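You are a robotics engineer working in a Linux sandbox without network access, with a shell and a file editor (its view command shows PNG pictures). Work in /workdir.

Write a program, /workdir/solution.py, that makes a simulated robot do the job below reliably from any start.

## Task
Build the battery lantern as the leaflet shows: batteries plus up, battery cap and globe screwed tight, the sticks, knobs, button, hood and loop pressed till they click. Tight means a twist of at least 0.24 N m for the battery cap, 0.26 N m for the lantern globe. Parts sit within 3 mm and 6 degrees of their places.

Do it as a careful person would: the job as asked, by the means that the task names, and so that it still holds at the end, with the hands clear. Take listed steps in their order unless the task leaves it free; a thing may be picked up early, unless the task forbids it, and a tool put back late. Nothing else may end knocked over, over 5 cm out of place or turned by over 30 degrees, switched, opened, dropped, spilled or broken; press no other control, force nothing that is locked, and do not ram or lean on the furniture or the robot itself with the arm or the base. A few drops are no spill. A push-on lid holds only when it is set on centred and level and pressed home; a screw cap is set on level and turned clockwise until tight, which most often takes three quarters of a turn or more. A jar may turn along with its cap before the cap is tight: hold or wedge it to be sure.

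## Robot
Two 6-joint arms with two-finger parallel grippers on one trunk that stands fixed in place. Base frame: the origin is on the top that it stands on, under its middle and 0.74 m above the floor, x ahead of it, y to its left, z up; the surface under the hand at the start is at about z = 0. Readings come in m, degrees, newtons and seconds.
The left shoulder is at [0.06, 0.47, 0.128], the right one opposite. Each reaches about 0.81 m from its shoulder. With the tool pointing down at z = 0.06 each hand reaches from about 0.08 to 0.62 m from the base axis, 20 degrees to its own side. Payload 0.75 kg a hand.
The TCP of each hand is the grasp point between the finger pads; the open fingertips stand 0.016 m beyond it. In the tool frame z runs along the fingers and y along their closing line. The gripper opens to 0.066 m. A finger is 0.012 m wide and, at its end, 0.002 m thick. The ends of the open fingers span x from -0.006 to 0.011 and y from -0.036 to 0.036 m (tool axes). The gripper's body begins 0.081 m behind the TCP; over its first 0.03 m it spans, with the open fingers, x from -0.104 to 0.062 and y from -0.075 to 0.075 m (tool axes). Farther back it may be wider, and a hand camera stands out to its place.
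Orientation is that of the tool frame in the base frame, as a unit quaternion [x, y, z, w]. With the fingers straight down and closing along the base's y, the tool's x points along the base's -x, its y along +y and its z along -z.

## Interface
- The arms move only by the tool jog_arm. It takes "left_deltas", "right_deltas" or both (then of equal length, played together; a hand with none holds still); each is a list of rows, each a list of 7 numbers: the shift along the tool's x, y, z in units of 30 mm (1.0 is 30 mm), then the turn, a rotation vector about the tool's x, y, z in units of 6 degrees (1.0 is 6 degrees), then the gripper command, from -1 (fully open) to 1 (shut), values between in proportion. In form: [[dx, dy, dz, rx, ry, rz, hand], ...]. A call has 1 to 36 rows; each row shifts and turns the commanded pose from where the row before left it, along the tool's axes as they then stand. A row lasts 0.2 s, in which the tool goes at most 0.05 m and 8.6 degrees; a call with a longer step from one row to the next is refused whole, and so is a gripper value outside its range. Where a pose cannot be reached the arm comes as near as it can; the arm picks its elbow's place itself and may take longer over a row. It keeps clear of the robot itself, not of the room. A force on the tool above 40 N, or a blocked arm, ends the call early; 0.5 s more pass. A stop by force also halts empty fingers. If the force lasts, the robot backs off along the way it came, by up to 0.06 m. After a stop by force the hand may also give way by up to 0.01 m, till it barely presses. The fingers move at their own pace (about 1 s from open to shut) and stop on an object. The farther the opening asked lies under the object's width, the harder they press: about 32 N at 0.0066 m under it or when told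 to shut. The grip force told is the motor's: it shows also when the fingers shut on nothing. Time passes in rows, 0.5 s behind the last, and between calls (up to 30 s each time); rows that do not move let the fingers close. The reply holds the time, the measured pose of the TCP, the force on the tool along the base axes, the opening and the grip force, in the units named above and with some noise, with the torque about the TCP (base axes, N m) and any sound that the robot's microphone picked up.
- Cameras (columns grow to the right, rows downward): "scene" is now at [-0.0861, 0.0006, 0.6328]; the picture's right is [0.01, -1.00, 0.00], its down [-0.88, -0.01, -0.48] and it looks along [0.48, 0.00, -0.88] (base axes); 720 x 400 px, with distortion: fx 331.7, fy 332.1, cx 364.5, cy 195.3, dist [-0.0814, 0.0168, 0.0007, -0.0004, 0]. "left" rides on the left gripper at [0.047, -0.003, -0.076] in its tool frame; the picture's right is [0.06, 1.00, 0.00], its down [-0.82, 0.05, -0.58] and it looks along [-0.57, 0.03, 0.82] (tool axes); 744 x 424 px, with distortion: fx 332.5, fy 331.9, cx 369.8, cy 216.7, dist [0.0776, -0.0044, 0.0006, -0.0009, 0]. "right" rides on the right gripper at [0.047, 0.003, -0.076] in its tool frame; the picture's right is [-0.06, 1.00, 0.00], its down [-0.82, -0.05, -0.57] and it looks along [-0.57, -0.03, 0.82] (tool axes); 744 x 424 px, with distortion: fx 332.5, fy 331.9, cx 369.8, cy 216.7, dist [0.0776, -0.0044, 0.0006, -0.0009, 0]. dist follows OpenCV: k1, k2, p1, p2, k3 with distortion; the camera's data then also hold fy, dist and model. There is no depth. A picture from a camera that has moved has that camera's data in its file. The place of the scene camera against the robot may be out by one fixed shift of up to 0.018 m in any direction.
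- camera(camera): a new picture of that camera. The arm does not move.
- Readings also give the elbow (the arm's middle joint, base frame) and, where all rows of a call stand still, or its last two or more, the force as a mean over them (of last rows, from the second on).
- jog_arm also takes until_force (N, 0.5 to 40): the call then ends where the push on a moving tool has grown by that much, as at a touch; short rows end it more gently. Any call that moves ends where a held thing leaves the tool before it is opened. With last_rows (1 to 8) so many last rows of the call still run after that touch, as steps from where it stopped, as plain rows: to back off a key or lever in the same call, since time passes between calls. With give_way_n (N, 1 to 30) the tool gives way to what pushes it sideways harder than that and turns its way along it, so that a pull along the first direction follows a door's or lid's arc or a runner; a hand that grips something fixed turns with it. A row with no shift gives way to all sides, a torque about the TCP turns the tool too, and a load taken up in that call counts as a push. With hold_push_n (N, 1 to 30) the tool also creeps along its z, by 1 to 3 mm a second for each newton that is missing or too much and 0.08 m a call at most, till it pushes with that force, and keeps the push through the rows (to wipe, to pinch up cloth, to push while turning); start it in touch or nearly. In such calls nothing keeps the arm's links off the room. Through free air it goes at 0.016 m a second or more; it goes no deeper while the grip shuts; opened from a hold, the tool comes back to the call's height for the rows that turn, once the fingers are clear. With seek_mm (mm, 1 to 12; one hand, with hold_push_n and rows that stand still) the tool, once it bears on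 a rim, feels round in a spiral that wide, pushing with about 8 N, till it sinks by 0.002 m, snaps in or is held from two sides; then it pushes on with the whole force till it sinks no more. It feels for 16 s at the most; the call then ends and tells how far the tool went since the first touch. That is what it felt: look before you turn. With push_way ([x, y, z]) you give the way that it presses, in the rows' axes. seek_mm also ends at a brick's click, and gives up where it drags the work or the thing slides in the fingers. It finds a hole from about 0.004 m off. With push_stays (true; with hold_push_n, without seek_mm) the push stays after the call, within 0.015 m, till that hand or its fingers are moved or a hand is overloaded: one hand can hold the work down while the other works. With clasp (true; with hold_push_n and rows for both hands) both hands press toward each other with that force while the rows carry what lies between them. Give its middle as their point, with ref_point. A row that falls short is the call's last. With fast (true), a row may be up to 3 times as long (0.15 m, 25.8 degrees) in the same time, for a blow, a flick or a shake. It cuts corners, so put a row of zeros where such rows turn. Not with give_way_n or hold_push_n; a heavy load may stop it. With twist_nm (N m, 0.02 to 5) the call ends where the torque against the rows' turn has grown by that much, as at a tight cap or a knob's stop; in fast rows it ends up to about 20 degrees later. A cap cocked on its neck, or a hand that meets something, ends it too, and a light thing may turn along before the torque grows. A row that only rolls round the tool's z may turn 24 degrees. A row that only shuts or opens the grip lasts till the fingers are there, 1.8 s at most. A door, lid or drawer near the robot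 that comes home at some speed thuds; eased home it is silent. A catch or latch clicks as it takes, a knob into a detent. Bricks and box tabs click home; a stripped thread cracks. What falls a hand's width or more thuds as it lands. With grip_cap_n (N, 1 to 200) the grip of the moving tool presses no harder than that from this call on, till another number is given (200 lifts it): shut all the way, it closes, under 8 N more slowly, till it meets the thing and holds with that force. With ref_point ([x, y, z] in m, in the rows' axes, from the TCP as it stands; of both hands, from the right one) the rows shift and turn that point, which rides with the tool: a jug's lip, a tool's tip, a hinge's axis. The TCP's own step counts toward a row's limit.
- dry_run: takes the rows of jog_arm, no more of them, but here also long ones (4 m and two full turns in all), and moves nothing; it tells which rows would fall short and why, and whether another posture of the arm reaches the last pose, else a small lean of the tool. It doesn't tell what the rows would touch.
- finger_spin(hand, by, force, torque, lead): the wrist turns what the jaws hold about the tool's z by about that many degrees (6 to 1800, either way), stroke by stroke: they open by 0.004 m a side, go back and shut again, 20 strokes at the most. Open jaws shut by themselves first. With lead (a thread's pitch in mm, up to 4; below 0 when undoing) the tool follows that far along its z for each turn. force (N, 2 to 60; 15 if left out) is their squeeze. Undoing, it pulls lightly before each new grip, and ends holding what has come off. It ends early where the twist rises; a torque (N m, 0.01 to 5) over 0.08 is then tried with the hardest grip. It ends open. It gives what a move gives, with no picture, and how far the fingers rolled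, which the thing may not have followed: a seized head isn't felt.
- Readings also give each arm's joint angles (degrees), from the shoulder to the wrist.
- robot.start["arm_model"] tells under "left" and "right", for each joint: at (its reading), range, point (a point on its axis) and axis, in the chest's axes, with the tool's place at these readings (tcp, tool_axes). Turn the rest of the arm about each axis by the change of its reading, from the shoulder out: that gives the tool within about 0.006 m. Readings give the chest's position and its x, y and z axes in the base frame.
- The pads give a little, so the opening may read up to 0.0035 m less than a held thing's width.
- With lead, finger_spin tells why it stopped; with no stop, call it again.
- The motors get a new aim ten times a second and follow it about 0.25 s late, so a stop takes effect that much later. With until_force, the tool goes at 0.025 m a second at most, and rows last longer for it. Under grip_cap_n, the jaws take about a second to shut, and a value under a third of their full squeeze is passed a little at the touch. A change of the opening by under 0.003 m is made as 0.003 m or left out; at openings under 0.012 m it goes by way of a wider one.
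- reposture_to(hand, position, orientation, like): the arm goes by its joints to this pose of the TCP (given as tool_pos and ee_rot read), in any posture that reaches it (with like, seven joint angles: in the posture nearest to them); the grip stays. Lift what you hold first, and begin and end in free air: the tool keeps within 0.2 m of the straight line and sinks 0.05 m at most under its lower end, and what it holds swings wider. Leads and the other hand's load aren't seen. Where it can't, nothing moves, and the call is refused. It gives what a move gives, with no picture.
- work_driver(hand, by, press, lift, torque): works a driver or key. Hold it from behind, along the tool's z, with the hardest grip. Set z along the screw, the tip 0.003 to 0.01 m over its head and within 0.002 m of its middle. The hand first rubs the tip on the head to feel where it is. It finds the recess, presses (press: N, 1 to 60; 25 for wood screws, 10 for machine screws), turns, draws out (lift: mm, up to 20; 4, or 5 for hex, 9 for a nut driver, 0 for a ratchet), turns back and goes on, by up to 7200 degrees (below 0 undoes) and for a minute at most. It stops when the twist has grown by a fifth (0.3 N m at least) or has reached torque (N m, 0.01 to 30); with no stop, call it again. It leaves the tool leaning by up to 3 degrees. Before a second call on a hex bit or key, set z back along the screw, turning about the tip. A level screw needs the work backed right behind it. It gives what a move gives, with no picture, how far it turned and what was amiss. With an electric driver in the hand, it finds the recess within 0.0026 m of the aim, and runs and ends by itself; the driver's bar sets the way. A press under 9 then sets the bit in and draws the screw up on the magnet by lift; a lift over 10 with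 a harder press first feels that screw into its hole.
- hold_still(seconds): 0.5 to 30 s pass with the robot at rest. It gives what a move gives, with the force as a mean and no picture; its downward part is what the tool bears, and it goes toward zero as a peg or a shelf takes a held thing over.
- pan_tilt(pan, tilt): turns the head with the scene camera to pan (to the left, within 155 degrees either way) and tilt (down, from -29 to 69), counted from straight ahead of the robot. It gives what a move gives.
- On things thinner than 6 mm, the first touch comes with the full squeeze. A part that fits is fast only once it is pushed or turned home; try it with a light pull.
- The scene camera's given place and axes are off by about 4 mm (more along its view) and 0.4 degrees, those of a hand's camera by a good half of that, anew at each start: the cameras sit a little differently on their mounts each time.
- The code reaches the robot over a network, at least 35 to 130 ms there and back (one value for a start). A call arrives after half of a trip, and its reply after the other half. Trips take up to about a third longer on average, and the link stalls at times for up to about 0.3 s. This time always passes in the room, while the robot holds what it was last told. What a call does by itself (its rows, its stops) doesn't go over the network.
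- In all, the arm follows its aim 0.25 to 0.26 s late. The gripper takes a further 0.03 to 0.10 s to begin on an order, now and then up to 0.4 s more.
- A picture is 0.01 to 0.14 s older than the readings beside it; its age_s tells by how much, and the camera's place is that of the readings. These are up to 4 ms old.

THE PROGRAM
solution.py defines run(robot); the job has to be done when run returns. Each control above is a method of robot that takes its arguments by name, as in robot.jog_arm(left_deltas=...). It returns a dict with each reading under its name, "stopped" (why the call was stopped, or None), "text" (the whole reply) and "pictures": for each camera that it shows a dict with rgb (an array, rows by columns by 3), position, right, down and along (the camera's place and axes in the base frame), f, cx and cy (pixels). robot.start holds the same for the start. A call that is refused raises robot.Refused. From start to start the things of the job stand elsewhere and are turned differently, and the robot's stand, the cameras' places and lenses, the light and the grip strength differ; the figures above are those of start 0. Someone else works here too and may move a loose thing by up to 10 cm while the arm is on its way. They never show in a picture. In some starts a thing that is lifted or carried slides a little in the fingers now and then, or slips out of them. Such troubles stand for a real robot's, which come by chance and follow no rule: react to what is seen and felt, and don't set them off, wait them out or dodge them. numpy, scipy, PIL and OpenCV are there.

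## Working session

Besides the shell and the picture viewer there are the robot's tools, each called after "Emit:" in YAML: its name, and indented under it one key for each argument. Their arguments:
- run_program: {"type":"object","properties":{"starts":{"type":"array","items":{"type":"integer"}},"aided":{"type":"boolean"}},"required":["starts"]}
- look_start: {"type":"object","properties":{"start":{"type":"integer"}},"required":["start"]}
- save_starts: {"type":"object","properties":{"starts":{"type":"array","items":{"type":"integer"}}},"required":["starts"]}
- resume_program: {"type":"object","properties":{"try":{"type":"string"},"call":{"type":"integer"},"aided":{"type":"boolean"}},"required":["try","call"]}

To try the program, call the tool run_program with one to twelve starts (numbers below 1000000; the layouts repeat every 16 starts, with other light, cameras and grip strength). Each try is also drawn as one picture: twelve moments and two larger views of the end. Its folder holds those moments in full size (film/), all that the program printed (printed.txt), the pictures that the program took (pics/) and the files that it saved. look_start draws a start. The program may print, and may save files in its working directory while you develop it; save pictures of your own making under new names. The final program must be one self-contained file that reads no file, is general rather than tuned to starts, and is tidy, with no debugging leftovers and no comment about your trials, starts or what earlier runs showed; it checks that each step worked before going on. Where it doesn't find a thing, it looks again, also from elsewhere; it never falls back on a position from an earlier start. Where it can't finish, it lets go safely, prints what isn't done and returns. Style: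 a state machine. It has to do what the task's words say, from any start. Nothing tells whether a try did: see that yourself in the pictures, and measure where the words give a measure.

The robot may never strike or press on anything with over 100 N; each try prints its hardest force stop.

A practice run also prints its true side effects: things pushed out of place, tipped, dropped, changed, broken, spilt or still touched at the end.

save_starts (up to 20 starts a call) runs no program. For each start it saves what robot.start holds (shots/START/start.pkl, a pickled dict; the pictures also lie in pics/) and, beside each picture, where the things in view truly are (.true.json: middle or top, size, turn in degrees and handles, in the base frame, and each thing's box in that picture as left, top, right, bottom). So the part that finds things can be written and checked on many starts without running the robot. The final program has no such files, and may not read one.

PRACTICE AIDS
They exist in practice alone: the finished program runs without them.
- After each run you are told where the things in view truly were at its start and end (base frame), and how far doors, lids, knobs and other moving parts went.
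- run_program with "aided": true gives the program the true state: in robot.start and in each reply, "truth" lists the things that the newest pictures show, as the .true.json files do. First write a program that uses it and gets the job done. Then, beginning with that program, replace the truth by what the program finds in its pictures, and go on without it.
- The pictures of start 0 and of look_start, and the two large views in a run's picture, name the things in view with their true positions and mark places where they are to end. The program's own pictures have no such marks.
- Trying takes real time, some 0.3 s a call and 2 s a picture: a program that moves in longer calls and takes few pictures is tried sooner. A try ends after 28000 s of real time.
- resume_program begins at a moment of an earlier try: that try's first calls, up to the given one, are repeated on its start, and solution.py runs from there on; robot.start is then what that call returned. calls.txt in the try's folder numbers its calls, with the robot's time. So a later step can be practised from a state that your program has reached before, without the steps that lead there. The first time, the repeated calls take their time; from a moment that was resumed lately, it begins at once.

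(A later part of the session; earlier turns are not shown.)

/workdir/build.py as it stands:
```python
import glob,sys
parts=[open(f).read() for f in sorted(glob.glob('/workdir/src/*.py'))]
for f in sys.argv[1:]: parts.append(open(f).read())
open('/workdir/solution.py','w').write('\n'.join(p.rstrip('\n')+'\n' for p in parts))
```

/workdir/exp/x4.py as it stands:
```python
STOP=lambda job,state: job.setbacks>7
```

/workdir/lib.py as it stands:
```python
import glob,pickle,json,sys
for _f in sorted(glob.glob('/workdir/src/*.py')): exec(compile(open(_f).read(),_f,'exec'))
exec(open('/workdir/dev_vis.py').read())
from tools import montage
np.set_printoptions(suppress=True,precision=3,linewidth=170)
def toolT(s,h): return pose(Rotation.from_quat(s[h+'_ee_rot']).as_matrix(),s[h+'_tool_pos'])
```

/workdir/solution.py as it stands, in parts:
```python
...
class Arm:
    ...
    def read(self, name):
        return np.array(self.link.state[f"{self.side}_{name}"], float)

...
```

```bash
cd /workdir && cat src/c_arm.py && python build.py exp/dbg.py exp/x4.py && python -c "import ast;ast.parse(open('solution.py').read())" && cp -r src bak/s37
```

```text
# ---------------------------------------------------------------- the arms

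def about(axis, angles):
    """Rotations about the y (1) or z (2) axis by an array of angles."""
    first, second = (2, 0) if axis == 1 else (0, 1)
    result = np.zeros(np.shape(angles) + (3, 3))
    result[..., axis, axis] = 1
    result[..., first, first] = result[..., second, second] = np.cos(angles)
    result[..., second, first], result[..., first, second] = np.sin(angles), -np.sin(angles)
    return result


class Chain:
    """The kinematics of one arm. Joints: waist, shoulder, elbow, forearm roll, wrist pitch, wrist roll."""

    def __init__(self, start, side):
        model = start["arm_model"][side]
        points = np.array(model["point"]) + start["chest position"]
        self.shoulder, elbow, wrist = points[1], points[3], points[5]
        tool = np.array(model["tcp"]) + start["chest position"]
        self.upper, self.fore, self.hand = (np.linalg.norm(b - a) for a, b in
                                            ((self.shoulder, elbow), (elbow, wrist), (wrist, tool)))
        outward = np.cross(model["axis"][1], UP)
        self.crook = np.arctan2((elbow - self.shoulder) @ outward, elbow[2] - self.shoulder[2]) - model["at"][1] * DEG
        self.limits = np.array(model["range"])[[0, 1, 3, 4, 5, 6]] * DEG
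        self.senses = np.where([1, 0, 0, 1, 0, 1], np.sign(model["axis"][0][2]), 1)

    def links(self, joints):
        """Elbow, wrist and the tool's frame for an array of joint angles."""
        q = np.moveaxis(np.asarray(joints), -1, 0)
        waist = about(2, q[0])
        elbow = self.shoulder + self.upper * (waist @ about(1, q[1] + self.crook))[..., 2]
        forearm = waist @ about(1, q[1] + q[2])
        wrist = elbow + self.fore * forearm[..., 2]
        tool = np.zeros(q.shape[1:] + (4, 4))
        tool[..., :3, :3] = forearm @ about(2, q[3]) @ about(1, q[4]) @ about(2, q[5])
        tool[..., :3, 3], tool[..., 3, 3] = wrist + self.hand * tool[..., :3, 2], 1
        return elbow, wrist, tool

    def forward(self, joints):
        return self.links(joints)[2]

    def backward(self, tools):
        """Joint angles for an array of tool frames; nan where the arm is too short."""
        reach = tools[..., :3, 3] - self.hand * tools[..., :3, 2] - self.shoulder
        distance = np.linalg.norm(reach, axis=-1)
        cosine = (distance ** 2 - self.upper ** 2 - self.fore ** 2) / (2 * self.upper * self.fore)
        bend = np.arccos(np.where(abs(cosine) < 1.02, np.clip(cosine, -1, 1), np.nan))
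        waist = np.arctan2(reach[..., 1], reach[..., 0])
        lean = np.arccos(reach[..., 2] / distance) - np.arctan2(self.fore * np.sin(bend), self.upper + self.fore * np.cos(bend))
        rest = np.swapaxes(about(2, waist) @ about(1, lean + bend), -1, -2) @ tools[..., :3, :3]
        return np.stack([waist, lean - self.crook, bend + self.crook, np.arctan2(rest[..., 1, 2], rest[..., 0, 2]),
                         np.arccos(np.clip(rest[..., 2, 2], -1, 1)), np.arctan2(rest[..., 2, 1], -rest[..., 2, 0])], -1)

    def jacobian(self, joints):
        here = self.forward(joints)
        return np.array([change_between(self.forward(joints + step * 1e-6), here) for step in np.eye(6)]).T / 1e-6

    def weight(self, joints):
        """The lever of the arm's own weight about each joint, in metres."""
        elbow, wrist, tool = self.links(np.asarray(joints)[..., None, :] + np.eye(7, 6, -1) * 1e-6)
        heights = (elbow[..., 2] + wrist[..., 2] + tool[..., 2, 3]) / 2
        return (heights[..., :1] - heights[..., 1:]) / 1e-6
```

Emit:
run_program:
  starts: [81,88,89,90,91,92,93,94,95,96,97,98]

```text
start 81: the program ran to its end; ended at 1405 s after 868 calls; force stops 0; side effects: none; picture: runs/051_start81/film.png
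truly, at the start (base frame, m): battery middle [0.38, 0.312, 0.025], turned -100.0 degrees; battery middle [0.175, 0.073, 0.025], turned -27.0 degrees; battery middle [0.336, 0.098, 0.025], turned 93.0 degrees; seal ring middle [0.033, -0.105, 0.004], turned 62.0 degrees; reflector cap middle [-0.001, -0.215, 0.01], turned -52.0 degrees; battery cap middle [0.331, -0.12, 0.023], turned -119.0 degrees; led stick middle [0.307, 0.268, 0.044], turned -90.0 degrees; led stick middle [0.307, 0.22, 0.044], turned -90.0 degrees; led stick middle [0.307, 0.172, 0.044], turned -90.0 degrees; lantern globe middle [0.237, -0.23, 0.028], turned -124.0 degrees; lantern hood middle [0.415, -0.4, 0.019], turned 1.0 degrees; carry loop middle [0.13, -0.109, 0.007], turned 76.0 degrees; black knob middle [0.379, 0.194, 0.008], turned 101.0 degrees; red button middle [0.074, 0.039, 0.008], turned -100.0 degrees; white knob middle [0.028, 0.181, 0.008], turned 66.0 degrees; lantern leaflet middle [0.5, -0.06, 0.133], turned -87.0 degrees
truly, at the end (base frame, m): seal ring middle [0.23, -0.03, 0.079], turned -35.0 degrees; reflector cap middle [0.231, -0.031, 0.151], turned -92.0 degrees; battery cap middle [0.231, -0.03, 0.069], turned -100.0 degrees; led stick middle [0.226, -0.018, 0.116], turned -119.0 degrees; led stick middle [0.223, -0.04, 0.116], turned -53.0 degrees; lantern globe middle [0.231, -0.03, 0.127], turned -20.0 degrees; lantern hood middle [0.231, -0.03, 0.184], turned 58.0 degrees; carry loop middle [0.231, -0.03, 0.215], turned -90.0 degrees; black knob middle [0.174, -0.003, 0.028], turned -129.0 degrees; red button middle [0.175, -0.031, 0.028], turned -49.0 degrees; white knob middle [0.175, -0.059, 0.028], turned 95.0 degrees; wire loop middle [0.241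, 0.571, 0.024], turned -90.0 degrees; wire loop middle [0.189, 0.526, 0.024], turned -90.0 degrees; wire loop middle [0.189, 0.571, 0.024], turned -90.0 degrees; insert leaflet middle [0.464, 0.77, 0.133], turned -90.0 degrees; led driver middle [0.165, -0.725, 0.009], turned -78.0 degrees
truly, parts that move: brown kit box left back ear turns from 90 (shut) to 0 (open) degrees: 0 at the start, 0 to 0 on the way, 0 at the end; brown kit box left lid wing turns from 90 (shut) to 0 (open) degrees: 0 at the start, 0 to 0 on the way, 0 at the end
Setback in plan: no way to take the red button
Setback in aim: stopped in row 6 (right hand): the held thing left the tool; the commanded pose is now the measured one
Setback in review: stopped in row 11 (right hand): the held thing left the tool; the commanded pose is now the measured one
The lantern is built.

start 88: the program ran to its end; ended at 1207 s after 752 calls; force stops 0; side effects: none; picture: runs/051_start88/film.png
truly, at the start (base frame, m): battery middle [0.254, 0.237, 0.025], turned -97.0 degrees; battery middle [0.159, 0.209, 0.025], turned 98.0 degrees; battery middle [0.385, 0.115, 0.025], turned 136.0 degrees; seal ring middle [0.215, -0.119, 0.004], turned -20.0 degrees; reflector cap middle [0.118, -0.202, 0.01], turned 97.0 degrees; battery cap middle [0.099, -0.032, 0.023], turned 11.0 degrees; led stick middle [0.357, 0.318, 0.044], turned -90.0 degrees; led stick middle [0.357, 0.27, 0.044], turned -90.0 degrees; led stick middle [0.357, 0.222, 0.044], turned -90.0 degrees; lantern globe middle [0.108, 0.112, 0.028], turned -40.0 degrees; lantern hood middle [0.368, -0.199, 0.019], turned 52.0 degrees; carry loop middle [0.293, 0.14, 0.006], turned -157.0 degrees; black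 knob middle [0.161, 0.275, 0.008], turned 44.0 degrees; red button middle [0.239, 0.104, 0.008], turned 64.0 degrees; white knob middle [0.17, 0.381, 0.008], turned 47.0 degrees; wire loop middle [0.291, 0.531, 0.024], turned -90.0 degrees
truly, at the end (base frame, m): seal ring middle [0.281, 0.021, 0.079], turned 7.0 degrees; reflector cap middle [0.28, 0.02, 0.151], turned 79.0 degrees; battery cap middle [0.281, 0.02, 0.069], turned 1.0 degrees; led stick middle [0.27, 0.013, 0.116], turned -64.0 degrees; lantern globe middle [0.281, 0.02, 0.127], turned 124.0 degrees; lantern hood middle [0.281, 0.02, 0.184], turned 72.0 degrees; carry loop middle [0.281, 0.02, 0.215], turned 91.0 degrees; black knob middle [0.224, 0.047, 0.028], turned 54.0 degrees; red button middle [0.225, 0.019, 0.028], turned 44.0 degrees; white knob middle [0.225, -0.009, 0.028], turned 7.0 degrees; led driver middle [0.215, -0.675, 0.009], turned -78.0 degrees; brown kit box left back ear middle [0.289, -0.81, 0.002], turned to 0.0 degrees (shut 90.0, open 0.0); brown kit box left side middle [0.203, -0.809, 0.002], turned to -0.0 degrees (shut 90.0, open 0.0); brown kit box left lid wing middle [0.372, -0.82, 0.002], turned to 0.0 degrees (shut 90.0, open 0.0); insert leaflet middle [0.514, 0.82, 0.133], turned -90.0 degrees; brown kit box left front ear middle [0.116, -0.809, 0.002], turned to -0.0 degrees (shut 90.0, open 0.0)
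truly, parts that move: brown kit box left back ear turns from 90 (shut) to 0 (open) degrees: 0 at the start, 0 to 0 on the way, 0 at the end; brown kit box left side turns from 90 (shut) to 0 (open) degrees: -0 at the start, -0 to -0 on the way, -0 at the end; brown kit box left lid wing turns from 90 (shut) to 0 (open) degrees: 0 at the start, 0 to 0 on the way, 0 at the end; brown kit box left front ear turns from 90 (shut) to 0 (open) degrees: -0 at the start, -0 to -0 on the way, -0 at the end
The lantern is built.

start 89: the program ran to its end; ended at 1398 s after 859 calls; force stops 0; side effects: none; picture: runs/051_start89/film.png
truly, at the start (base frame, m): battery middle [0.362, 0.103, 0.007], turned -90.0 degrees; battery middle [0.226, -0.056, 0.025], turned 70.0 degrees; battery middle [0.398, 0.138, 0.025], turned -82.0 degrees; seal ring middle [0.052, -0.201, 0.004], turned -58.0 degrees; reflector cap middle [0.236, -0.617, 0.01], turned -26.0 degrees; battery cap middle [0.164, -0.029, 0.023], turned -11.0 degrees; led stick middle [0.307, 0.118, 0.044], turned -90.0 degrees; led stick middle [0.307, 0.07, 0.044], turned -90.0 degrees; led stick middle [0.307, 0.022, 0.044], turned -90.0 degrees; lantern globe middle [0.246, -0.318, 0.028], turned 120.0 degrees; lantern hood middle [0.277, -0.463, 0.019], turned -71.0 degrees; carry loop middle [0.248, 0.217, 0.006], turned 58.0 degrees; black knob middle [0.341, -0.139, 0.008], turned -55.0 degrees; red button middle [0.348, -0.222, 0.008], turned 163.0 degrees; white knob middle [0.222, 0.112, 0.008], turned -180.0 degrees; lantern foot middle [0.215, -0.18, 0.03], turned -90.0 degrees
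truly, at the end (base frame, m): seal ring middle [0.23, -0.181, 0.079], turned -108.0 degrees; reflector cap middle [0.232, -0.181, 0.151], turned 72.0 degrees; battery cap middle [0.23, -0.181, 0.069], turned -30.0 degrees; led stick middle [0.237, -0.17, 0.116], turned 45.0 degrees; led stick middle [0.218, -0.181, 0.116], turned -179.0 degrees; lantern globe middle [0.23, -0.181, 0.127], turned -169.0 degrees; lantern hood middle [0.23, -0.181, 0.184], turned -12.0 degrees; carry loop middle [0.23, -0.181, 0.215], turned 89.0 degrees; black knob middle [0.174, -0.153, 0.028], turned -45.0 degrees; red button middle [0.174, -0.181, 0.028], turned -158.0 degrees; white knob middle [0.174, -0.209, 0.028], turned 90.0 degrees; insert leaflet middle [0.464, 0.62, 0.133], turned -90.0 degrees; lantern foot middle [0.214, -0.181, 0.03], turned -90.0 degrees; lantern leaflet middle [0.523, -0.19, 0.133], turned -92.0 degrees; switch cap middle [0.163, 0.854, 0.011], turned -160.0 degrees; led driver middle [0.165, -0.875, 0.009], turned -78.0 degrees
truly, parts that move: brown kit box left back ear turns from 90 (shut) to 0 (open) degrees: 0 at the start, 0 to 0 on the way, 0 at the end
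Setback in aim: stopped in row 12 (right hand): the held thing left the tool; the commanded pose is now the measured one
The lantern is built.

start 90: the program ran to its end; ended at 1675 s after 1091 calls; force stops 0; side effects: none; picture: runs/051_start90/film.png
truly, at the start (base frame, m): battery middle [0.305, 0.268, 0.025], turned 59.0 degrees; battery middle [0.452, 0.312, 0.025], turned -142.0 degrees; battery middle [0.314, 0.099, 0.025], turned 112.0 degrees; seal ring middle [0.333, -0.279, 0.004], turned 21.0 degrees; reflector cap middle [0.418, -0.177, 0.01], turned 34.0 degrees; battery cap middle [0.11, 0.024, 0.023], turned 130.0 degrees; led stick middle [0.407, 0.268, 0.044], turned -90.0 degrees; led stick middle [0.407, 0.22, 0.044], turned -90.0 degrees; led stick middle [0.407, 0.172, 0.044], turned -90.0 degrees; lantern globe middle [0.297, -0.163, 0.028], turned 139.0 degrees; lantern hood middle [0.143, -0.231, 0.019], turned 11.0 degrees; carry loop middle [0.341, 0.047, 0.008], turned 69.0 degrees; black knob middle [0.45, 0.19, 0.008], turned -66.0 degrees; red button middle [0.232, 0.126, 0.008], turned -123.0 degrees; white knob middle [0.463, 0.068, 0.008], turned 8.0 degrees; lantern foot middle [0.315, -0.03, 0.03], turned -90.0 degrees
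truly, at the end (base frame, m): seal ring middle [0.332, -0.029, 0.079], turned 20.0 degrees; reflector cap middle [0.331, -0.027, 0.151], turned 5.0 degrees; battery cap middle [0.332, -0.029, 0.069], turned 64.0 degrees; led stick middle [0.32, -0.024, 0.116], turned -140.0 degrees; led stick middle [0.333, -0.042, 0.116], turned 174.0 degrees; lantern globe middle [0.332, -0.029, 0.127], turned -177.0 degrees; lantern hood middle [0.332, -0.029, 0.184], turned 2.0 degrees; carry loop middle [0.332, -0.03, 0.216], turned -50.0 degrees; black knob middle [0.276, -0.001, 0.028], turned 65.0 degrees; red button middle [0.276, -0.029, 0.028], turned -154.0 degrees; white knob middle [0.276, -0.057, 0.028], turned -22.0 degrees; led driver middle [0.265, -0.725, 0.009], turned -78.0 degrees; insert leaflet middle [0.564, 0.77, 0.133], turned -90.0 degrees; brown kit box left back ear middle [0.338, -0.86, 0.002], turned to 0.0 degrees (shut 90.0, open 0.0); brown kit box left side middle [0.253, -0.859, 0.002], turned to -0.0 degrees (shut 90.0, open 0.0); brown kit box left lid wing middle [0.422, -0.871, 0.002], turned to 0.0 degrees (shut 90.0, open 0.0)
truly, parts that move: brown kit box left side turns from 90 (shut) to 0 (open) degrees: -0 at the start, -0 to -0 on the way, -0 at the end; brown kit box left back ear turns from 90 (shut) to 0 (open) degrees: 0 at the start, 0 to 0 on the way, 0 at the end; brown kit box left lid wing turns from 90 (shut) to 0 (open) degrees: 0 at the start, 0 to 0 on the way, 0 at the end
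Setback in examine: the seal ring is not in its seat
Setback in take: the fingers missed the seal ring
Setback in examine: the seal ring is not in its seat
Setback in take: the fingers missed the seal ring
Setback in aim: stopped in row 6 (left hand): the held thing left the tool; the commanded pose is now the measured one
Setback in aim: stopped in row 19 (right hand): the held thing left the tool; the commanded pose is now the measured one
Setback in poke: no hand can stand over the carry loop
Setback in poke: no hand can stand over the carry loop
Setback in poke: no hand can stand over the carry loop
The carry loop is in its seat, but it was not felt to click.
The lantern is built.

start 91: the program ran to its end; ended at 1342 s after 813 calls; force stops 0; side effects: none; picture: runs/051_start91/film.png
truly, at the start (base frame, m): battery middle [0.31, 0.007, 0.025], turned -121.0 degrees; battery middle [0.41, 0.105, 0.025], turned 18.0 degrees; battery middle [0.303, 0.136, 0.035], turned -80.0 degrees; seal ring middle [0.141, -0.3, 0.004], turned 12.0 degrees; reflector cap middle [0.399, -0.079, 0.01], turned -110.0 degrees; battery cap middle [0.375, -0.357, 0.023], turned -12.0 degrees; led stick middle [0.357, 0.168, 0.044], turned -90.0 degrees; led stick middle [0.357, 0.12, 0.044], turned -90.0 degrees; led stick middle [0.357, 0.072, 0.044], turned -90.0 degrees; lantern globe middle [0.119, -0.018, 0.028], turned 11.0 degrees; lantern hood middle [0.265, -0.479, 0.019], turned 39.0 degrees; carry loop middle [0.231, 0.021, 0.006], turned 22.0 degrees; black knob middle [0.041, 0.192, 0.008], turned 176.0 degrees; red button middle [0.422, 0.192, 0.008], turned -72.0 degrees; white knob middle [0.31, 0.276, 0.008], turned -16.0 degrees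; lantern foot middle [0.265, -0.13, 0.03], turned -90.0 degrees
truly, at the end (base frame, m): battery middle [0.273, -0.143, 0.045], turned -92.0 degrees; seal ring middle [0.281, -0.13, 0.079], turned -20.0 degrees; reflector cap middle [0.284, -0.13, 0.151], turned -103.0 degrees; battery cap middle [0.281, -0.13, 0.069], turned 33.0 degrees; led stick middle [0.275, -0.141, 0.116], turned -23.0 degrees; led stick middle [0.274, -0.12, 0.116], turned -89.0 degrees; lantern globe middle [0.281, -0.13, 0.127], turned -119.0 degrees; lantern hood middle [0.281, -0.13, 0.184], turned 100.0 degrees; carry loop middle [0.281, -0.13, 0.215], turned 90.0 degrees; black knob middle [0.225, -0.102, 0.028], turned -163.0 degrees; red button middle [0.225, -0.13, 0.028], turned -21.0 degrees; white knob middle [0.224, -0.158, 0.028], turned 19.0 degrees; insert leaflet middle [0.514, 0.67, 0.133], turned -90.0 degrees; led driver middle [0.215, -0.825, 0.009], turned -78.0 degrees; lantern foot middle [0.265, -0.13, 0.03], turned -91.0 degrees
The lantern is built.

start 92: the program ran to its end; ended at 1574 s after 920 calls; force stops 0; side effects: none; picture: runs/051_start92/film.png
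truly, at the start (base frame, m): battery middle [0.213, 0.044, 0.025], turned -19.0 degrees; battery middle [0.261, 0.037, 0.025], turned 147.0 degrees; battery middle [0.191, 0.173, 0.025], turned 141.0 degrees; seal ring middle [0.276, -0.248, 0.004], turned -148.0 degrees; reflector cap middle [0.178, -0.394, 0.01], turned 99.0 degrees; battery cap middle [0.144, -0.222, 0.023], turned -158.0 degrees; led stick middle [0.307, 0.218, 0.044], turned -90.0 degrees; led stick middle [0.307, 0.17, 0.044], turned -90.0 degrees; led stick middle [0.307, 0.122, 0.044], turned -90.0 degrees; lantern globe middle [0.319, -0.114, 0.028], turned 177.0 degrees; lantern hood middle [0.285, -0.359, 0.019], turned 138.0 degrees; carry loop middle [0.053, 0.285, 0.006], turned 141.0 degrees; black knob middle [0.318, 0.006, 0.008], turned 83.0 degrees; red button middle [0.497, 0.194, 0.008], turned 133.0 degrees; white knob middle [0.131, 0.043, 0.008], turned 137.0 degrees; lantern foot middle [0.215, -0.08, 0.03], turned -90.0 degrees
truly, at the end (base frame, m): seal ring middle [0.231, -0.08, 0.079], turned -136.0 degrees; reflector cap middle [0.229, -0.078, 0.151], turned 127.0 degrees; battery cap middle [0.231, -0.08, 0.069], turned 175.0 degrees; led stick middle [0.221, -0.073, 0.116], turned -93.0 degrees; lantern globe middle [0.231, -0.08, 0.127], turned -35.0 degrees; lantern hood middle [0.231, -0.08, 0.184], turned 176.0 degrees; carry loop middle [0.231, -0.08, 0.215], turned -91.0 degrees; black knob middle [0.175, -0.052, 0.028], turned 83.0 degrees; red button middle [0.175, -0.08, 0.028], turned -73.0 degrees; white knob middle [0.175, -0.108, 0.028], turned 117.0 degrees; insert leaflet middle [0.464, 0.72, 0.133], turned -90.0 degrees; led driver middle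 [0.165, -0.775, 0.009], turned -78.0 degrees
Setback in aim: stopped in row 14 (left hand): the held thing left the tool; the commanded pose is now the measured one
Setback in aim: stopped in row 5 (left hand): the held thing left the tool; the commanded pose is now the measured one
Setback in plan: no way to take the led stick
The lantern is built.

start 93: the program ran to its end; ended at 1273 s after 806 calls; force stops 0; side effects: none; picture: runs/051_start93/film.png
truly, at the start (base frame, m): battery middle [0.24, 0.466, 0.025], turned -51.0 degrees; battery middle [0.436, 0.149, 0.025], turned 43.0 degrees; battery middle [0.188, 0.165, 0.025], turned -89.0 degrees; seal ring middle [0.241, -0.145, 0.004], turned 85.0 degrees; reflector cap middle [0.161, -0.215, 0.01], turned 90.0 degrees; battery cap middle [0.349, 0.174, 0.023], turned 151.0 degrees; led stick middle [0.407, 0.368, 0.044], turned -90.0 degrees; led stick middle [0.407, 0.32, 0.044], turned -90.0 degrees; led stick middle [0.407, 0.272, 0.044], turned -90.0 degrees; lantern globe middle [0.15, -0.293, 0.028], turned 87.0 degrees; lantern hood middle [0.403, -0.145, 0.019], turned -113.0 degrees; carry loop middle [0.246, 0.301, 0.006], turned -42.0 degrees; black knob middle [0.139, 0.293, 0.008], turned 164.0 degrees; red button middle [0.29, 0.397, 0.008], turned 8.0 degrees; white knob middle [0.309, 0.24, 0.008], turned 78.0 degrees; led driver middle [0.265, -0.625, 0.009], turned -78.0 degrees
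truly, at the end (base frame, m): seal ring middle [0.331, 0.069, 0.079], turned -44.0 degrees; reflector cap middle [0.329, 0.069, 0.151], turned -121.0 degrees; battery cap middle [0.331, 0.069, 0.069], turned 150.0 degrees; led stick middle [0.325, 0.08, 0.116], turned -134.0 degrees; led stick middle [0.325, 0.059, 0.116], turned -52.0 degrees; lantern globe middle [0.331, 0.069, 0.127], turned 102.0 degrees; lantern hood middle [0.331, 0.069, 0.184], turned -53.0 degrees; carry loop middle [0.331, 0.069, 0.215], turned -90.0 degrees; black knob middle [0.275, 0.097, 0.028], turned -157.0 degrees; red button middle [0.275, 0.069, 0.028], turned -63.0 degrees; white knob middle [0.275, 0.041, 0.028], turned 55.0 degrees; wire loop middle [0.289, 0.671, 0.024], turned -90.0 degrees; led driver middle [0.265, -0.625, 0.009], turned -78.0 degrees; brown kit box left side middle [0.253, -0.759, 0.002], turned to -0.0 degrees (shut 90.0, open 0.0); brown kit box left back ear middle [0.339, -0.76, 0.002], turned to 0.0 degrees (shut 90.0, open 0.0); brown kit box left front ear middle [0.166, -0.759, 0.002], turned to -0.0 degrees (shut 90.0, open 0.0)
truly, parts that move: brown kit box left side turns from 90 (shut) to 0 (open) degrees: -0 at the start, -0 to -0 on the way, -0 at the end; brown kit box left back ear turns from 90 (shut) to 0 (open) degrees: 0 at the start, 0 to 0 on the way, 0 at the end; brown kit box left front ear turns from 90 (shut) to 0 (open) degrees: -0 at the start, -0 to -0 on the way, -0 at the end; brown kit box left lid wing turns from 90 (shut) to 0 (open) degrees: 0 at the start, 0 to 0 on the way, 0 at the end
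The lantern is built.

start 94: the program ran to its end; ended at 1519 s after 919 calls; force stops 0; side effects: none; picture: runs/051_start94/film.png
truly, at the start (base frame, m): battery middle [0.428, 0.26, 0.025], turned -3.0 degrees; battery middle [0.267, 0.127, 0.025], turned 72.0 degrees; battery middle [0.231, 0.256, 0.025], turned 49.0 degrees; seal ring middle [0.569, -0.382, 0.004], turned 169.0 degrees; reflector cap middle [0.267, -0.276, 0.01], turned 89.0 degrees; battery cap middle [0.169, -0.303, 0.023], turned -155.0 degrees; led stick middle [0.407, 0.168, 0.044], turned -90.0 degrees; led stick middle [0.407, 0.12, 0.044], turned -90.0 degrees; led stick middle [0.407, 0.072, 0.044], turned -90.0 degrees; lantern globe middle [0.293, -0.032, 0.028], turned 69.0 degrees; lantern hood middle [0.05, -0.291, 0.019], turned 91.0 degrees; carry loop middle [0.1, -0.056, 0.006], turned 0.0 degrees; black knob middle [0.307, 0.067, 0.008], turned 46.0 degrees; red button middle [0.225, -0.154, 0.008], turned -49.0 degrees; white knob middle [0.164, -0.136, 0.008], turned 147.0 degrees; lantern foot middle [0.315, -0.13, 0.03], turned -90.0 degrees
truly, at the end (base frame, m): seal ring middle [0.331, -0.13, 0.079], turned -92.0 degrees; reflector cap middle [0.33, -0.13, 0.151], turned 102.0 degrees; battery cap middle [0.331, -0.13, 0.069], turned 167.0 degrees; led stick middle [0.343, -0.126, 0.116], turned -56.0 degrees; led stick middle [0.328, -0.142, 0.116], turned -83.0 degrees; led stick middle [0.322, -0.121, 0.116], turned 70.0 degrees; lantern globe middle [0.331, -0.13, 0.127], turned 25.0 degrees; lantern hood middle [0.331, -0.13, 0.184], turned 49.0 degrees; carry loop middle [0.331, -0.13, 0.215], turned -91.0 degrees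; black knob middle [0.275, -0.102, 0.028], turned 45.0 degrees; red button middle [0.275, -0.13, 0.028], turned 30.0 degrees; white knob middle [0.275, -0.158, 0.028], turned 136.0 degrees; insert leaflet middle [0.564, 0.67, 0.133], turned -90.0 degrees; led driver middle [0.265, -0.825, 0.009], turned -78.0 degrees; lantern foot middle [0.315, -0.13, 0.03], turned -90.0 degrees
Setback in approach: something is in the fingers' way
The lantern is built.

start 95: the program ran to its end; ended at 1258 s after 785 calls; force stops 0; side effects: none; picture: runs/051_start95/film.png
truly, at the start (base frame, m): battery middle [0.518, 0.289, 0.025], turned -83.0 degrees; battery middle [0.27, 0.167, 0.025], turned 61.0 degrees; battery middle [0.124, 0.339, 0.025], turned 88.0 degrees; seal ring middle [0.404, -0.456, 0.004], turned -130.0 degrees; reflector cap middle [0.172, -0.064, 0.01], turned -16.0 degrees; battery cap middle [0.21, -0.347, 0.023], turned -165.0 degrees; led stick middle [0.407, 0.268, 0.044], turned -90.0 degrees; led stick middle [0.407, 0.22, 0.044], turned -90.0 degrees; led stick middle [0.407, 0.172, 0.044], turned -90.0 degrees; lantern globe middle [0.349, -0.151, 0.028], turned 144.0 degrees; lantern hood middle [0.273, -0.471, 0.019], turned 61.0 degrees; carry loop middle [0.187, 0.324, 0.006], turned 112.0 degrees; black knob middle [0.29, 0.117, 0.008], turned -96.0 degrees; red button middle [0.336, 0.077, 0.008], turned -101.0 degrees; white knob middle [0.457, 0.362, 0.008], turned -87.0 degrees; lantern foot middle [0.315, -0.03, 0.03], turned -90.0 degrees
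truly, at the end (base frame, m): seal ring middle [0.331, -0.03, 0.079], turned -86.0 degrees; reflector cap middle [0.331, -0.032, 0.151], turned 8.0 degrees; battery cap middle [0.33, -0.031, 0.069], turned -144.0 degrees; led stick middle [0.318, -0.032, 0.116], turned -121.0 degrees; led stick middle [0.336, -0.02, 0.116], turned -111.0 degrees; lantern globe middle [0.33, -0.031, 0.127], turned -46.0 degrees; lantern hood middle [0.33, -0.031, 0.184], turned 120.0 degrees; carry loop middle [0.33, -0.031, 0.215], turned 89.0 degrees; black knob middle [0.274, -0.003, 0.028], turned -86.0 degrees; red button middle [0.274, -0.031, 0.028], turned -137.0 degrees; white knob middle [0.274, -0.059, 0.028], turned -138.0 degrees; led driver middle [0.265, -0.725, 0.009], turned -78.0 degrees; insert leaflet middle [0.564, 0.77, 0.133], turned -90.0 degrees; brown kit box left back ear middle [0.338, -0.86, 0.002], turned to 0.0 degrees (shut 90.0, open 0.0); brown kit box left side middle [0.253, -0.859, 0.002], turned to -0.0 degrees (shut 90.0, open 0.0); brown kit box left lid wing middle [0.422, -0.871, 0.002], turned to 0.0 degrees (shut 90.0, open 0.0)
truly, parts that move: brown kit box left side turns from 90 (shut) to 0 (open) degrees: -0 at the start, -0 to -0 on the way, -0 at the end; brown kit box left back ear turns from 90 (shut) to 0 (open) degrees: 0 at the start, 0 to 0 on the way, 0 at the end; brown kit box left lid wing turns from 90 (shut) to 0 (open) degrees: 0 at the start, 0 to 0 on the way, 0 at the end
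Setback in aim: stopped in row 31 (left hand): the held thing left the tool; the commanded pose is now the measured one
The lantern is built.

start 96: the program ran to its end; ended at 1299 s after 821 calls; force stops 0; side effects: none; picture: runs/051_start96/film.png
truly, at the start (base frame, m): battery middle [0.265, 0.136, 0.025], turned -92.0 degrees; battery middle [0.117, 0.061, 0.025], turned 13.0 degrees; battery middle [0.287, 0.203, 0.025], turned -106.0 degrees; seal ring middle [0.407, -0.18, 0.004], turned -34.0 degrees; reflector cap middle [0.273, -0.155, 0.01], turned -167.0 degrees; battery cap middle [0.121, -0.089, 0.023], turned -106.0 degrees; led stick middle [0.407, 0.268, 0.044], turned -90.0 degrees; led stick middle [0.407, 0.22, 0.044], turned -90.0 degrees; led stick middle [0.407, 0.172, 0.044], turned -90.0 degrees; lantern globe middle [0.189, 0.02, 0.028], turned -8.0 degrees; lantern hood middle [0.329, -0.369, 0.019], turned 7.0 degrees; carry loop middle [0.088, 0.31, 0.006], turned 2.0 degrees; black knob middle [0.153, 0.135, 0.008], turned 168.0 degrees; red button middle [0.344, 0.369, 0.008], turned -72.0 degrees; white knob middle [0.334, 0.102, 0.008], turned 27.0 degrees; lantern foot middle [0.315, -0.03, 0.03], turned -90.0 degrees
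truly, at the end (base frame, m): seal ring middle [0.331, -0.03, 0.079], turned -24.0 degrees; reflector cap middle [0.328, -0.031, 0.151], turned 136.0 degrees; battery cap middle [0.331, -0.03, 0.069], turned -128.0 degrees; led stick middle [0.319, -0.034, 0.116], turned 158.0 degrees; led stick middle [0.333, -0.018, 0.116], turned -109.0 degrees; lantern globe middle [0.331, -0.03, 0.127], turned 64.0 degrees; lantern hood middle [0.331, -0.03, 0.184], turned 48.0 degrees; carry loop middle [0.331, -0.03, 0.215], turned -89.0 degrees; black knob middle [0.275, -0.002, 0.028], turned 178.0 degrees; red button middle [0.275, -0.03, 0.028], turned -142.0 degrees; white knob middle [0.275, -0.058, 0.028], turned 7.0 degrees; led driver middle [0.265, -0.725, 0.009], turned -78.0 degrees; insert leaflet middle [0.564, 0.77, 0.133], turned -90.0 degrees; brown kit box left back ear middle [0.338, -0.86, 0.002], turned to 0.0 degrees (shut 90.0, open 0.0); brown kit box left side middle [0.253, -0.859, 0.002], turned to -0.0 degrees (shut 90.0, open 0.0); brown kit box left front ear middle [0.166, -0.86, 0.002], turned to -0.0 degrees (shut 90.0, open 0.0)
truly, parts that move: brown kit box left back ear turns from 90 (shut) to 0 (open) degrees: 0 at the start, 0 to 0 on the way, 0 at the end; brown kit box left side turns from 90 (shut) to 0 (open) degrees: -0 at the start, -0 to -0 on the way, -0 at the end; brown kit box left front ear turns from 90 (shut) to 0 (open) degrees: -0 at the start, -0 to -0 on the way, -0 at the end
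Setback in aim: stopped in row 13 (left hand): the held thing left the tool; the commanded pose is now the measured one
Setback in examine: the led stick is not in its seat
Setback in plan: no way to take the led stick
The lantern is built.

start 97: the program ran to its end; ended at 1452 s after 923 calls; force stops 0; side effects: none; picture: runs/051_start97/film.png
truly, at the start (base frame, m): battery middle [0.38, 0.312, 0.025], turned -100.0 degrees; battery middle [0.175, 0.073, 0.025], turned -27.0 degrees; battery middle [0.336, 0.098, 0.025], turned 93.0 degrees; seal ring middle [0.033, -0.105, 0.004], turned 62.0 degrees; reflector cap middle [-0.001, -0.215, 0.01], turned -52.0 degrees; battery cap middle [0.331, -0.12, 0.023], turned -119.0 degrees; led stick middle [0.307, 0.268, 0.044], turned -90.0 degrees; led stick middle [0.307, 0.22, 0.044], turned -90.0 degrees; led stick middle [0.307, 0.172, 0.044], turned -90.0 degrees; lantern globe middle [0.237, -0.23, 0.028], turned -124.0 degrees; lantern hood middle [0.415, -0.4, 0.019], turned 1.0 degrees; carry loop middle [0.13, -0.109, 0.007], turned 76.0 degrees; black knob middle [0.379, 0.194, 0.008], turned 101.0 degrees; red button middle [0.074, 0.039, 0.008], turned -100.0 degrees; white knob middle [0.028, 0.181, 0.008], turned 66.0 degrees; lantern foot middle [0.215, -0.03, 0.03], turned -90.0 degrees
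truly, at the end (base frame, m): seal ring middle [0.23, -0.029, 0.079], turned -28.0 degrees; reflector cap middle [0.229, -0.031, 0.151], turned -86.0 degrees; battery cap middle [0.231, -0.03, 0.069], turned -100.0 degrees; led stick middle [0.226, -0.018, 0.116], turned -121.0 degrees; led stick middle [0.223, -0.039, 0.116], turned -45.0 degrees; led stick middle [0.243, -0.032, 0.116], turned -106.0 degrees; lantern globe middle [0.231, -0.03, 0.127], turned -120.0 degrees; lantern hood middle [0.231, -0.03, 0.184], turned 60.0 degrees; carry loop middle [0.231, -0.03, 0.215], turned -90.0 degrees; black knob middle [0.174, -0.002, 0.028], turned -129.0 degrees; red button middle [0.175, -0.03, 0.028], turned -49.0 degrees; white knob middle [0.175, -0.058, 0.028], turned 106.0 degrees; wire loop middle [0.241, 0.481, 0.024], turned -90.0 degrees; wire loop middle [0.241, 0.571, 0.024], turned -90.0 degrees; wire loop middle [0.189, 0.526, 0.024], turned -90.0 degrees; wire loop middle [0.189, 0.479, 0.024], turned -90.0 degrees
truly, parts that move: brown kit box left back ear turns from 90 (shut) to 0 (open) degrees: 0 at the start, 0 to 0 on the way, 0 at the end
Setback in plan: no way to take the red button
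Setback in aim: stopped in row 8 (left hand): the held thing left the tool; the commanded pose is now the measured one
Setback in examine: the battery is not in its seat
Setback in aim: the battery cannot be set on in this grip
Setback in aim: stopped in row 5 (left hand): the held thing left the tool; the commanded pose is now the measured one
Setback in put_down: stopped in row 4 (left hand): the held thing left the tool; the commanded pose is now the measured one
The lantern is built.

start 98: the program ran to its end; ended at 1332 s after 816 calls; force stops 0; side effects: none; picture: runs/051_start98/film.png
truly, at the start (base frame, m): battery middle [0.431, -0.002, 0.025], turned -158.0 degrees; battery middle [0.185, 0.472, 0.025], turned -85.0 degrees; battery middle [0.486, 0.402, 0.025], turned -110.0 degrees; seal ring middle [0.226, -0.34, 0.004], turned -12.0 degrees; reflector cap middle [0.421, -0.085, 0.01], turned 141.0 degrees; battery cap middle [0.304, -0.086, 0.023], turned -176.0 degrees; led stick middle [0.407, 0.368, 0.044], turned -90.0 degrees; led stick middle [0.407, 0.32, 0.044], turned -90.0 degrees; led stick middle [0.407, 0.272, 0.044], turned -90.0 degrees; lantern globe middle [0.197, 0.077, 0.028], turned -36.0 degrees; lantern hood middle [0.286, -0.212, 0.019], turned -141.0 degrees; carry loop middle [0.305, 0.202, 0.006], turned 148.0 degrees; black knob middle [0.245, 0.194, 0.008], turned 170.0 degrees; red button middle [0.584, 0.32, 0.008], turned -27.0 degrees; white knob middle [0.295, 0.334, 0.008], turned 87.0 degrees; lantern foot middle [0.315, 0.07, 0.03], turned -90.0 degrees
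truly, at the end (base frame, m): seal ring middle [0.331, 0.069, 0.079], turned 126.0 degrees; reflector cap middle [0.33, 0.069, 0.151], turned 132.0 degrees; battery cap middle [0.331, 0.069, 0.069], turned 2.0 degrees; led stick middle [0.33, 0.082, 0.116], turned -156.0 degrees; led stick middle [0.32, 0.063, 0.116], turned -75.0 degrees; lantern globe middle [0.331, 0.069, 0.127], turned -169.0 degrees; lantern hood middle [0.331, 0.069, 0.184], turned -95.0 degrees; carry loop middle [0.331, 0.069, 0.215], turned -90.0 degrees; black knob middle [0.275, 0.098, 0.028], turned -179.0 degrees; red button middle [0.275, 0.07, 0.028], turned -177.0 degrees; white knob middle [0.275, 0.042, 0.028], turned 56.0 degrees; led driver middle [0.265, -0.625, 0.009], turned -78.0 degrees; brown kit box left back ear middle [0.338, -0.76, 0.002], turned to 0.0 degrees (shut 90.0, open 0.0); brown kit box left side middle [0.253, -0.759, 0.002], turned to -0.0 degrees (shut 90.0, open 0.0); brown kit box left front ear middle [0.166, -0.76, 0.002], turned to -0.0 degrees (shut 90.0, open 0.0); brown kit box left lid wing middle [0.422, -0.771, 0.002], turned to 0.0 degrees (shut 90.0, open 0.0)
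truly, parts that move: brown kit box left back ear turns from 90 (shut) to 0 (open) degrees: 0 at the start, 0 to 0 on the way, 0 at the end; brown kit box left side turns from 90 (shut) to 0 (open) degrees: -0 at the start, -0 to -0 on the way, -0 at the end; brown kit box left front ear turns from 90 (shut) to 0 (open) degrees: -0 at the start, -0 to -0 on the way, -0 at the end; brown kit box left lid wing turns from 90 (shut) to 0 (open) degrees: 0 at the start, 0 to 0 on the way, 0 at the end
Setback in approach: the reflector cap is no longer there
The lantern is built.
```

```bash
cd /workdir; for r in runs/051_*; do awk -v R=${r: -2} '/^[0-9]+ t=/{s=$1" "$4" "$5" "$6} /route short|^!! Setback|rebased|not felt|not there|untangle|drawn again|shoved/{print R, s, "|", substr($0,1,95)}' $r/log.txt; done; cat t66.py; cat exp/refl.py
```

```text
81 86 plan red button | !! Setback in plan: no way to take the red button
81 619 aim globe  | !! Setback in aim: stopped in row 6 (right hand): the held thing left the tool; the commanded p
81 761 review hood  | !! Setback in review: stopped in row 11 (right hand): the held thing left the tool; the command
89 570 aim reflector cap | !! Setback in aim: stopped in row 12 (right hand): the held thing left the tool; the commanded 
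90 456 examine seal ring | !! Setback in examine: the seal ring is not in its seat
90 475 take seal ring | !! Setback in take: the fingers missed the seal ring
90 552 examine seal ring | !! Setback in examine: the seal ring is not in its seat
90 573 take seal ring | !! Setback in take: the fingers missed the seal ring
90 664 aim led stick | !! Setback in aim: stopped in row 6 (left hand): the held thing left the tool; the commanded po
90 750 aim led stick | !! Setback in aim: stopped in row 19 (right hand): the held thing left the tool; the commanded 
90 1079 poke carry loop | !! Setback in poke: no hand can stand over the carry loop
90 1083 poke carry loop | !! Setback in poke: no hand can stand over the carry loop
90 1087 poke carry loop | !! Setback in poke: no hand can stand over the carry loop
90 1090 record carry loop | !! The carry loop is in its seat, but it was not felt to click.
91 302 survey battery  |    rebased [ 2.66  0.4   1.41  0.89 -0.19  0.53]
92 100 aim red button | !! Setback in aim: stopped in row 14 (left hand): the held thing left the tool; the commanded p
92 476 insert led stick |    rebased [ 0.12  1.73 -2.77  0.15  1.6   0.25]
92 556 aim led stick | !! Setback in aim: stopped in row 5 (left hand): the held thing left the tool; the commanded po
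92 580 plan led stick | !! Setback in plan: no way to take the led stick
93 422 hook seal ring |    drawn again
94 531 approach led stick | !! Setback in approach: something is in the fingers' way
95 156 aim battery  | !! Setback in aim: stopped in row 31 (left hand): the held thing left the tool; the commanded p
95 689 take hood  |    rebased [-0.71  0.3   0.29  2.33 -0.44 -2.58]
96 496 aim led stick | !! Setback in aim: stopped in row 13 (left hand): the held thing left the tool; the commanded p
96 499 examine led stick | !! Setback in examine: the led stick is not in its seat
96 519 plan led stick | !! Setback in plan: no way to take the led stick
97 83 plan red button | !! Setback in plan: no way to take the red button
97 213 aim battery  | !! Setback in aim: stopped in row 8 (left hand): the held thing left the tool; the commanded po
97 216 examine battery  | !! Setback in examine: the battery is not in its seat
97 382 aim battery  | !! Setback in aim: the battery cannot be set on in this grip
97 399 approach battery  |    rebased [-0.43  0.9   0.89 -2.53 -0.32  1.64]
97 411 aim battery  | !! Setback in aim: stopped in row 5 (left hand): the held thing left the tool; the commanded po
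97 429 put_down battery  | !! Setback in put_down: stopped in row 4 (left hand): the held thing left the tool; the command
98 545 approach reflector cap | !! Setback in approach: the reflector cap is no longer there
import lib,ck,re
from ck import *
from t46 import fake
lib.note=lambda *a:None; lib.show=lambda x:x
def stages(run):
    out=[];s=None
    for l in open(f'runs/{run}/log.txt'):
        m=re.match(r'(\d+) t=\S+ cpu=\S+ (\w+) (.*)',l)
        if m: s=(int(m[1]),m[2],m[3].strip())
        m=re.match(r'\s+\[pic (\d+)',l)
        if m and (s[2]=='globe' and s[1] in('aim','examine','screw') or s[2]=='reflector cap' and s[1]=='examine' or s[2]=='hood' and s[1]=='aim'): out.append((s,int(m[1])))
    return out
for run in sys.argv[1:]:
    run=os.path.basename(run); o=[]
    for (c,st,k),pic in stages(run):
        job,V=load(run,c); v=view_of(run,pic,V); t=job.table
        refl=t.has(REFLECTOR); 
        t.fitted=[p for p in t.fitted if p.kind is not REFLECTOR]
        seat=t.frame_of(CAP)@pose(None,[0,0,.095]); seat[:3,:3]=t.foot[:3,:3]
        sc=v.screens
        f=Fit(t.lantern_shape(seat),v,seat,spread([1.8,1.8,.3],.25),scales=(6,4,3,2,1.5,1,1))
        fs=[Fit(REFLECTOR.shape,v,shifted(f.frame,d),spread([1.5,1.5,.3],[.5,.5,5]),scales=(4,3,2,1,1)) for d in [np.zeros(3),*circle(.002,0,6)]]
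        g=max(fs,key=lambda x:x.quality)
        d=(g.frame-f.frame)[:2,3]*1e3
        o.append(f'{st[:3]}{k[0]} {d[0]:4.1f},{d[1]:4.1f} q{g.quality:.1f}')
    print(run[-2:],' | '.join(o))
def refl(job,tag):
    t=job.table; v=job.arm.look(); keep=t.fitted
    t.fitted=[p for p in keep if p.kind is not REFLECTOR]
    seat=t.frame_of(CAP)@pose(None,[0,0,.095]); seat[:3,:3]=t.foot[:3,:3]
    f=Fit(t.lantern_shape(seat),v,seat,spread([1.8,1.8,.3],.25),scales=(6,4,3,2,1.5,1,1)); t.fitted=keep
    def best(shape,fr,sp): return max([Fit(shape,v,shifted(fr,d),sp,scales=(4,3,2,1,1)) for d in [np.zeros(3),*circle(.002,0,6)]],key=lambda x:x.quality)
    g=best(REFLECTOR.shape,f.frame,spread([1.5,1.5,.3],[.5,.5,5]))
    note('REFL',tag,((g.frame-f.frame)[:2,3]*1e3).round(1),g.quality,'lantern',f.quality,show(change_between(f.frame,seat)))
```

```bash
cd /workdir && python t66.py runs/051_*; tail -60 runs/051_start90/log.txt
```

```text
81 exar -0.2, 0.1 q0.9 | aimg -0.1, 0.2 q0.7 | exag -0.4, 0.5 q0.9 | scrg  0.3, 0.4 q0.8 | exag  0.7, 0.3 q0.9 | aimh -0.0,-0.5 q0.9 | aimh -0.1,-0.9 q0.9
88 exar  0.1, 0.7 q0.9 | aimg  0.0, 1.5 q0.7 | exag -1.2, 0.1 q0.9 | scrg -0.3,-1.3 q0.9 | exag  0.0,-0.6 q0.9 | aimh -0.7, 0.5 q0.9
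89 exar  0.7, 0.5 q0.9 | aimg -0.1,-0.1 q0.7 | exag  0.6, 0.6 q0.9 | scrg  0.6, 0.6 q1.0 | exag  1.7, 1.0 q0.9 | aimh  1.6, 0.7 q0.9
90 exar  0.1, 0.7 q0.9 | aimg  1.2, 1.3 q0.9 | exag  1.3, 0.7 q0.9 | scrg  0.2, 1.0 q0.9 | exag  0.1, 2.3 q0.9 | aimh -0.1, 1.9 q0.9
91 exar  0.1, 0.0 q0.9 | aimg  0.6,-0.2 q0.9 | exag  0.4, 0.3 q0.9 | scrg  1.0, 0.1 q0.9 | exag  1.3,-0.5 q0.9 | aimh  0.3,-0.2 q0.9
92 exar  0.2,-0.2 q0.9 | aimg  0.7,-0.2 q0.7 | aimg  0.7,-0.3 q0.9 | exag  0.4,-1.0 q0.8 | scrg  0.5, 0.2 q0.9 | exag  2.0, 1.4 q0.9 | aimh  1.4, 0.9 q0.9
93 exar  0.1, 2.0 q0.9 | aimg  1.0, 2.0 q0.8 | exag -0.6,-0.3 q1.0 | scrg  0.4,-1.1 q0.9 | exag  2.2,-1.0 q0.9 | aimh  2.1,-0.2 q0.9
94 exar  0.7,-0.3 q0.9 | aimg  1.3,-0.8 q0.8 | exag  1.7,-0.6 q1.0 | scrg  1.1, 0.1 q0.9 | exag -0.2, 2.0 q0.9 | aimh -0.6, 1.7 q0.8
95 exar  0.2, 2.1 q0.9 | aimg  0.6, 1.4 q0.8 | exag  0.8, 1.5 q0.9 | scrg  0.8, 1.8 q0.9 | exag  1.2,-1.3 q0.9 | aimh  1.1,-1.4 q0.7
96 exar  1.3,-0.5 q1.0 | aimg  1.5, 0.2 q0.8 | exag  1.4,-0.2 q0.9 | scrg  1.0, 0.5 q1.0 | exag  1.3, 0.8 q0.9 | aimh  0.8,-0.1 q0.8
97 exar  0.5, 0.8 q0.9 | aimg  0.1, 1.8 q0.8 | exag -0.6, 1.7 q0.9 | scrg  0.3, 1.2 q0.8 | exag  0.0, 2.4 q0.9 | aimh -0.6, 1.9 q0.9
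98 exar  1.0,-0.7 q0.9 | aimg  0.5,-0.1 q0.7 | exag  0.6,-0.9 q1.0 | scrg  1.6,-1.3 q0.9 | exag -0.9,-1.5 q0.9 | aimh -0.9,-0.7 q0.9
   plan left pitch 60.0 open 0.0316 at [ 0.18 -0.    0.01] True None None
1051 t=1608 cpu=219 approach carry loop
   [pic 1053 ]
   hover 0.81 103 [-0.8  1.1  0.5 -0.5 -0.4 -0.1] [191.48 -17.13  11.54]
      v [ 1.1 -1.4 17.1] [-0.1 -0.3 -0.6]
      v [-1.2  0.   6. ] [-0.2 -0.5  0.3]
      v [ 1.3 -0.1  1.3] [-0.6  0.7 -0.2]
      v [0.3 0.6 0.3] [-0.7  0.7 -0.7]
   at grasp [ 0.  -0.4 -0.2  0.1 -0.1 -0.3] [-0.15  0.49  0.13  1.28  0.39 -0.68]
1058 t=1624 cpu=219 take carry loop
   width 0.0168
1060 t=1627 cpu=219 review carry loop
   [pic 1061 ]
   held 0.8 111 [-0.1 -0.2 -0.5 -1.6  0.5 -1.5] 0.0168
1061 t=1627 cpu=219 aim carry loop
   [pic 1065 ]
   held 0.91 109 [-0.   0.3  0.2  0.  -0.1 -0.9] 0.0168
   seat 0.46 240 [ 3.1  2.3 -0.2 -0.4  0.5 -0. ] [0.11 0.12 0.28]
1065 t=1636 cpu=220 insert carry loop
   over seat [-0.   0.2 12.2 -0.1  0.2  0. ] [-0.16  0.53 -0.32  0.3   0.25 -0.13]
      v [0.  0.4 4.3] [-1.3  1.3 -0.6]
      v [0.  0.3 1.1] [-0.9  0.8  0.1]
      v [ 0.9 -0.4  0.4] [-1.  1. -1.]
      v [ 0.4 -0.8  4.8] [-1.   0.3  0.9]
      v [-0.8  0.2  4. ] [-1.   1.1 -1.5]
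      v [-0.3 -0.4  0.8] [-0.6  0.7 -0.2]
      v [-0.1 -0.8  0.7] [ 1.5 -0.2  1.5]
   set on False [-0.1 -0.8  0.4  0.  -0.2 -0.1] [ 1.5 -0.2  1.5]
1075 t=1649 cpu=220 release carry loop
1077 t=1654 cpu=221 presume carry loop
1077 t=1654 cpu=221 examine carry loop
   [pic 1079 ]
   seat 0.74 401 [ 3.2  2.1 -0.5 -0.5  0.5 -0.1] [0.1  0.11 0.24]
   measured 0.88 120 [-0.2 -1.2 -0.4  0.5 -0.  40.3]
1079 t=1655 cpu=223 poke carry loop
!! Setback in poke: no hand can stand over the carry loop
1079 t=1655 cpu=223 recover carry loop
1081 t=1660 cpu=223 examine carry loop
   [pic 1083 ]
   seat 0.78 393 [ 3.5  2.3 -0.3 -0.5  0.4 -0. ] [0.13 0.13 0.26]
   measured 0.85 120 [ 0.1 -0.8  0.4  0.5  0.2 40.7]
1083 t=1661 cpu=224 poke carry loop
!! Setback in poke: no hand can stand over the carry loop
1083 t=1661 cpu=224 recover carry loop
1085 t=1665 cpu=224 examine carry loop
   [pic 1087 ]
   seat 0.76 393 [ 3.8  2.4 -0.3 -0.5  0.4 -0.1] [0.14 0.14 0.27]
   measured 0.84 122 [ 0.2 -0.8  0.2  0.1 -0.1 40.5]
1087 t=1665 cpu=226 poke carry loop
!! Setback in poke: no hand can stand over the carry loop
1087 t=1665 cpu=226 recover carry loop
1088 t=1668 cpu=226 examine carry loop
   [pic 1090 ]
   seat 0.77 391 [ 3.8  2.4 -0.3 -0.5  0.4 -0.1] [0.14 0.14 0.27]
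   measured 0.84 121 [ 0.2 -0.8  0.4  0.2  0.1 40.9]
1090 t=1669 cpu=228 record carry loop
!! The carry loop is in its seat, but it was not felt to click.
1090 t=1669 cpu=228 choose carry loop
1090 t=1669 cpu=228 finish 
!! The lantern is built.
```

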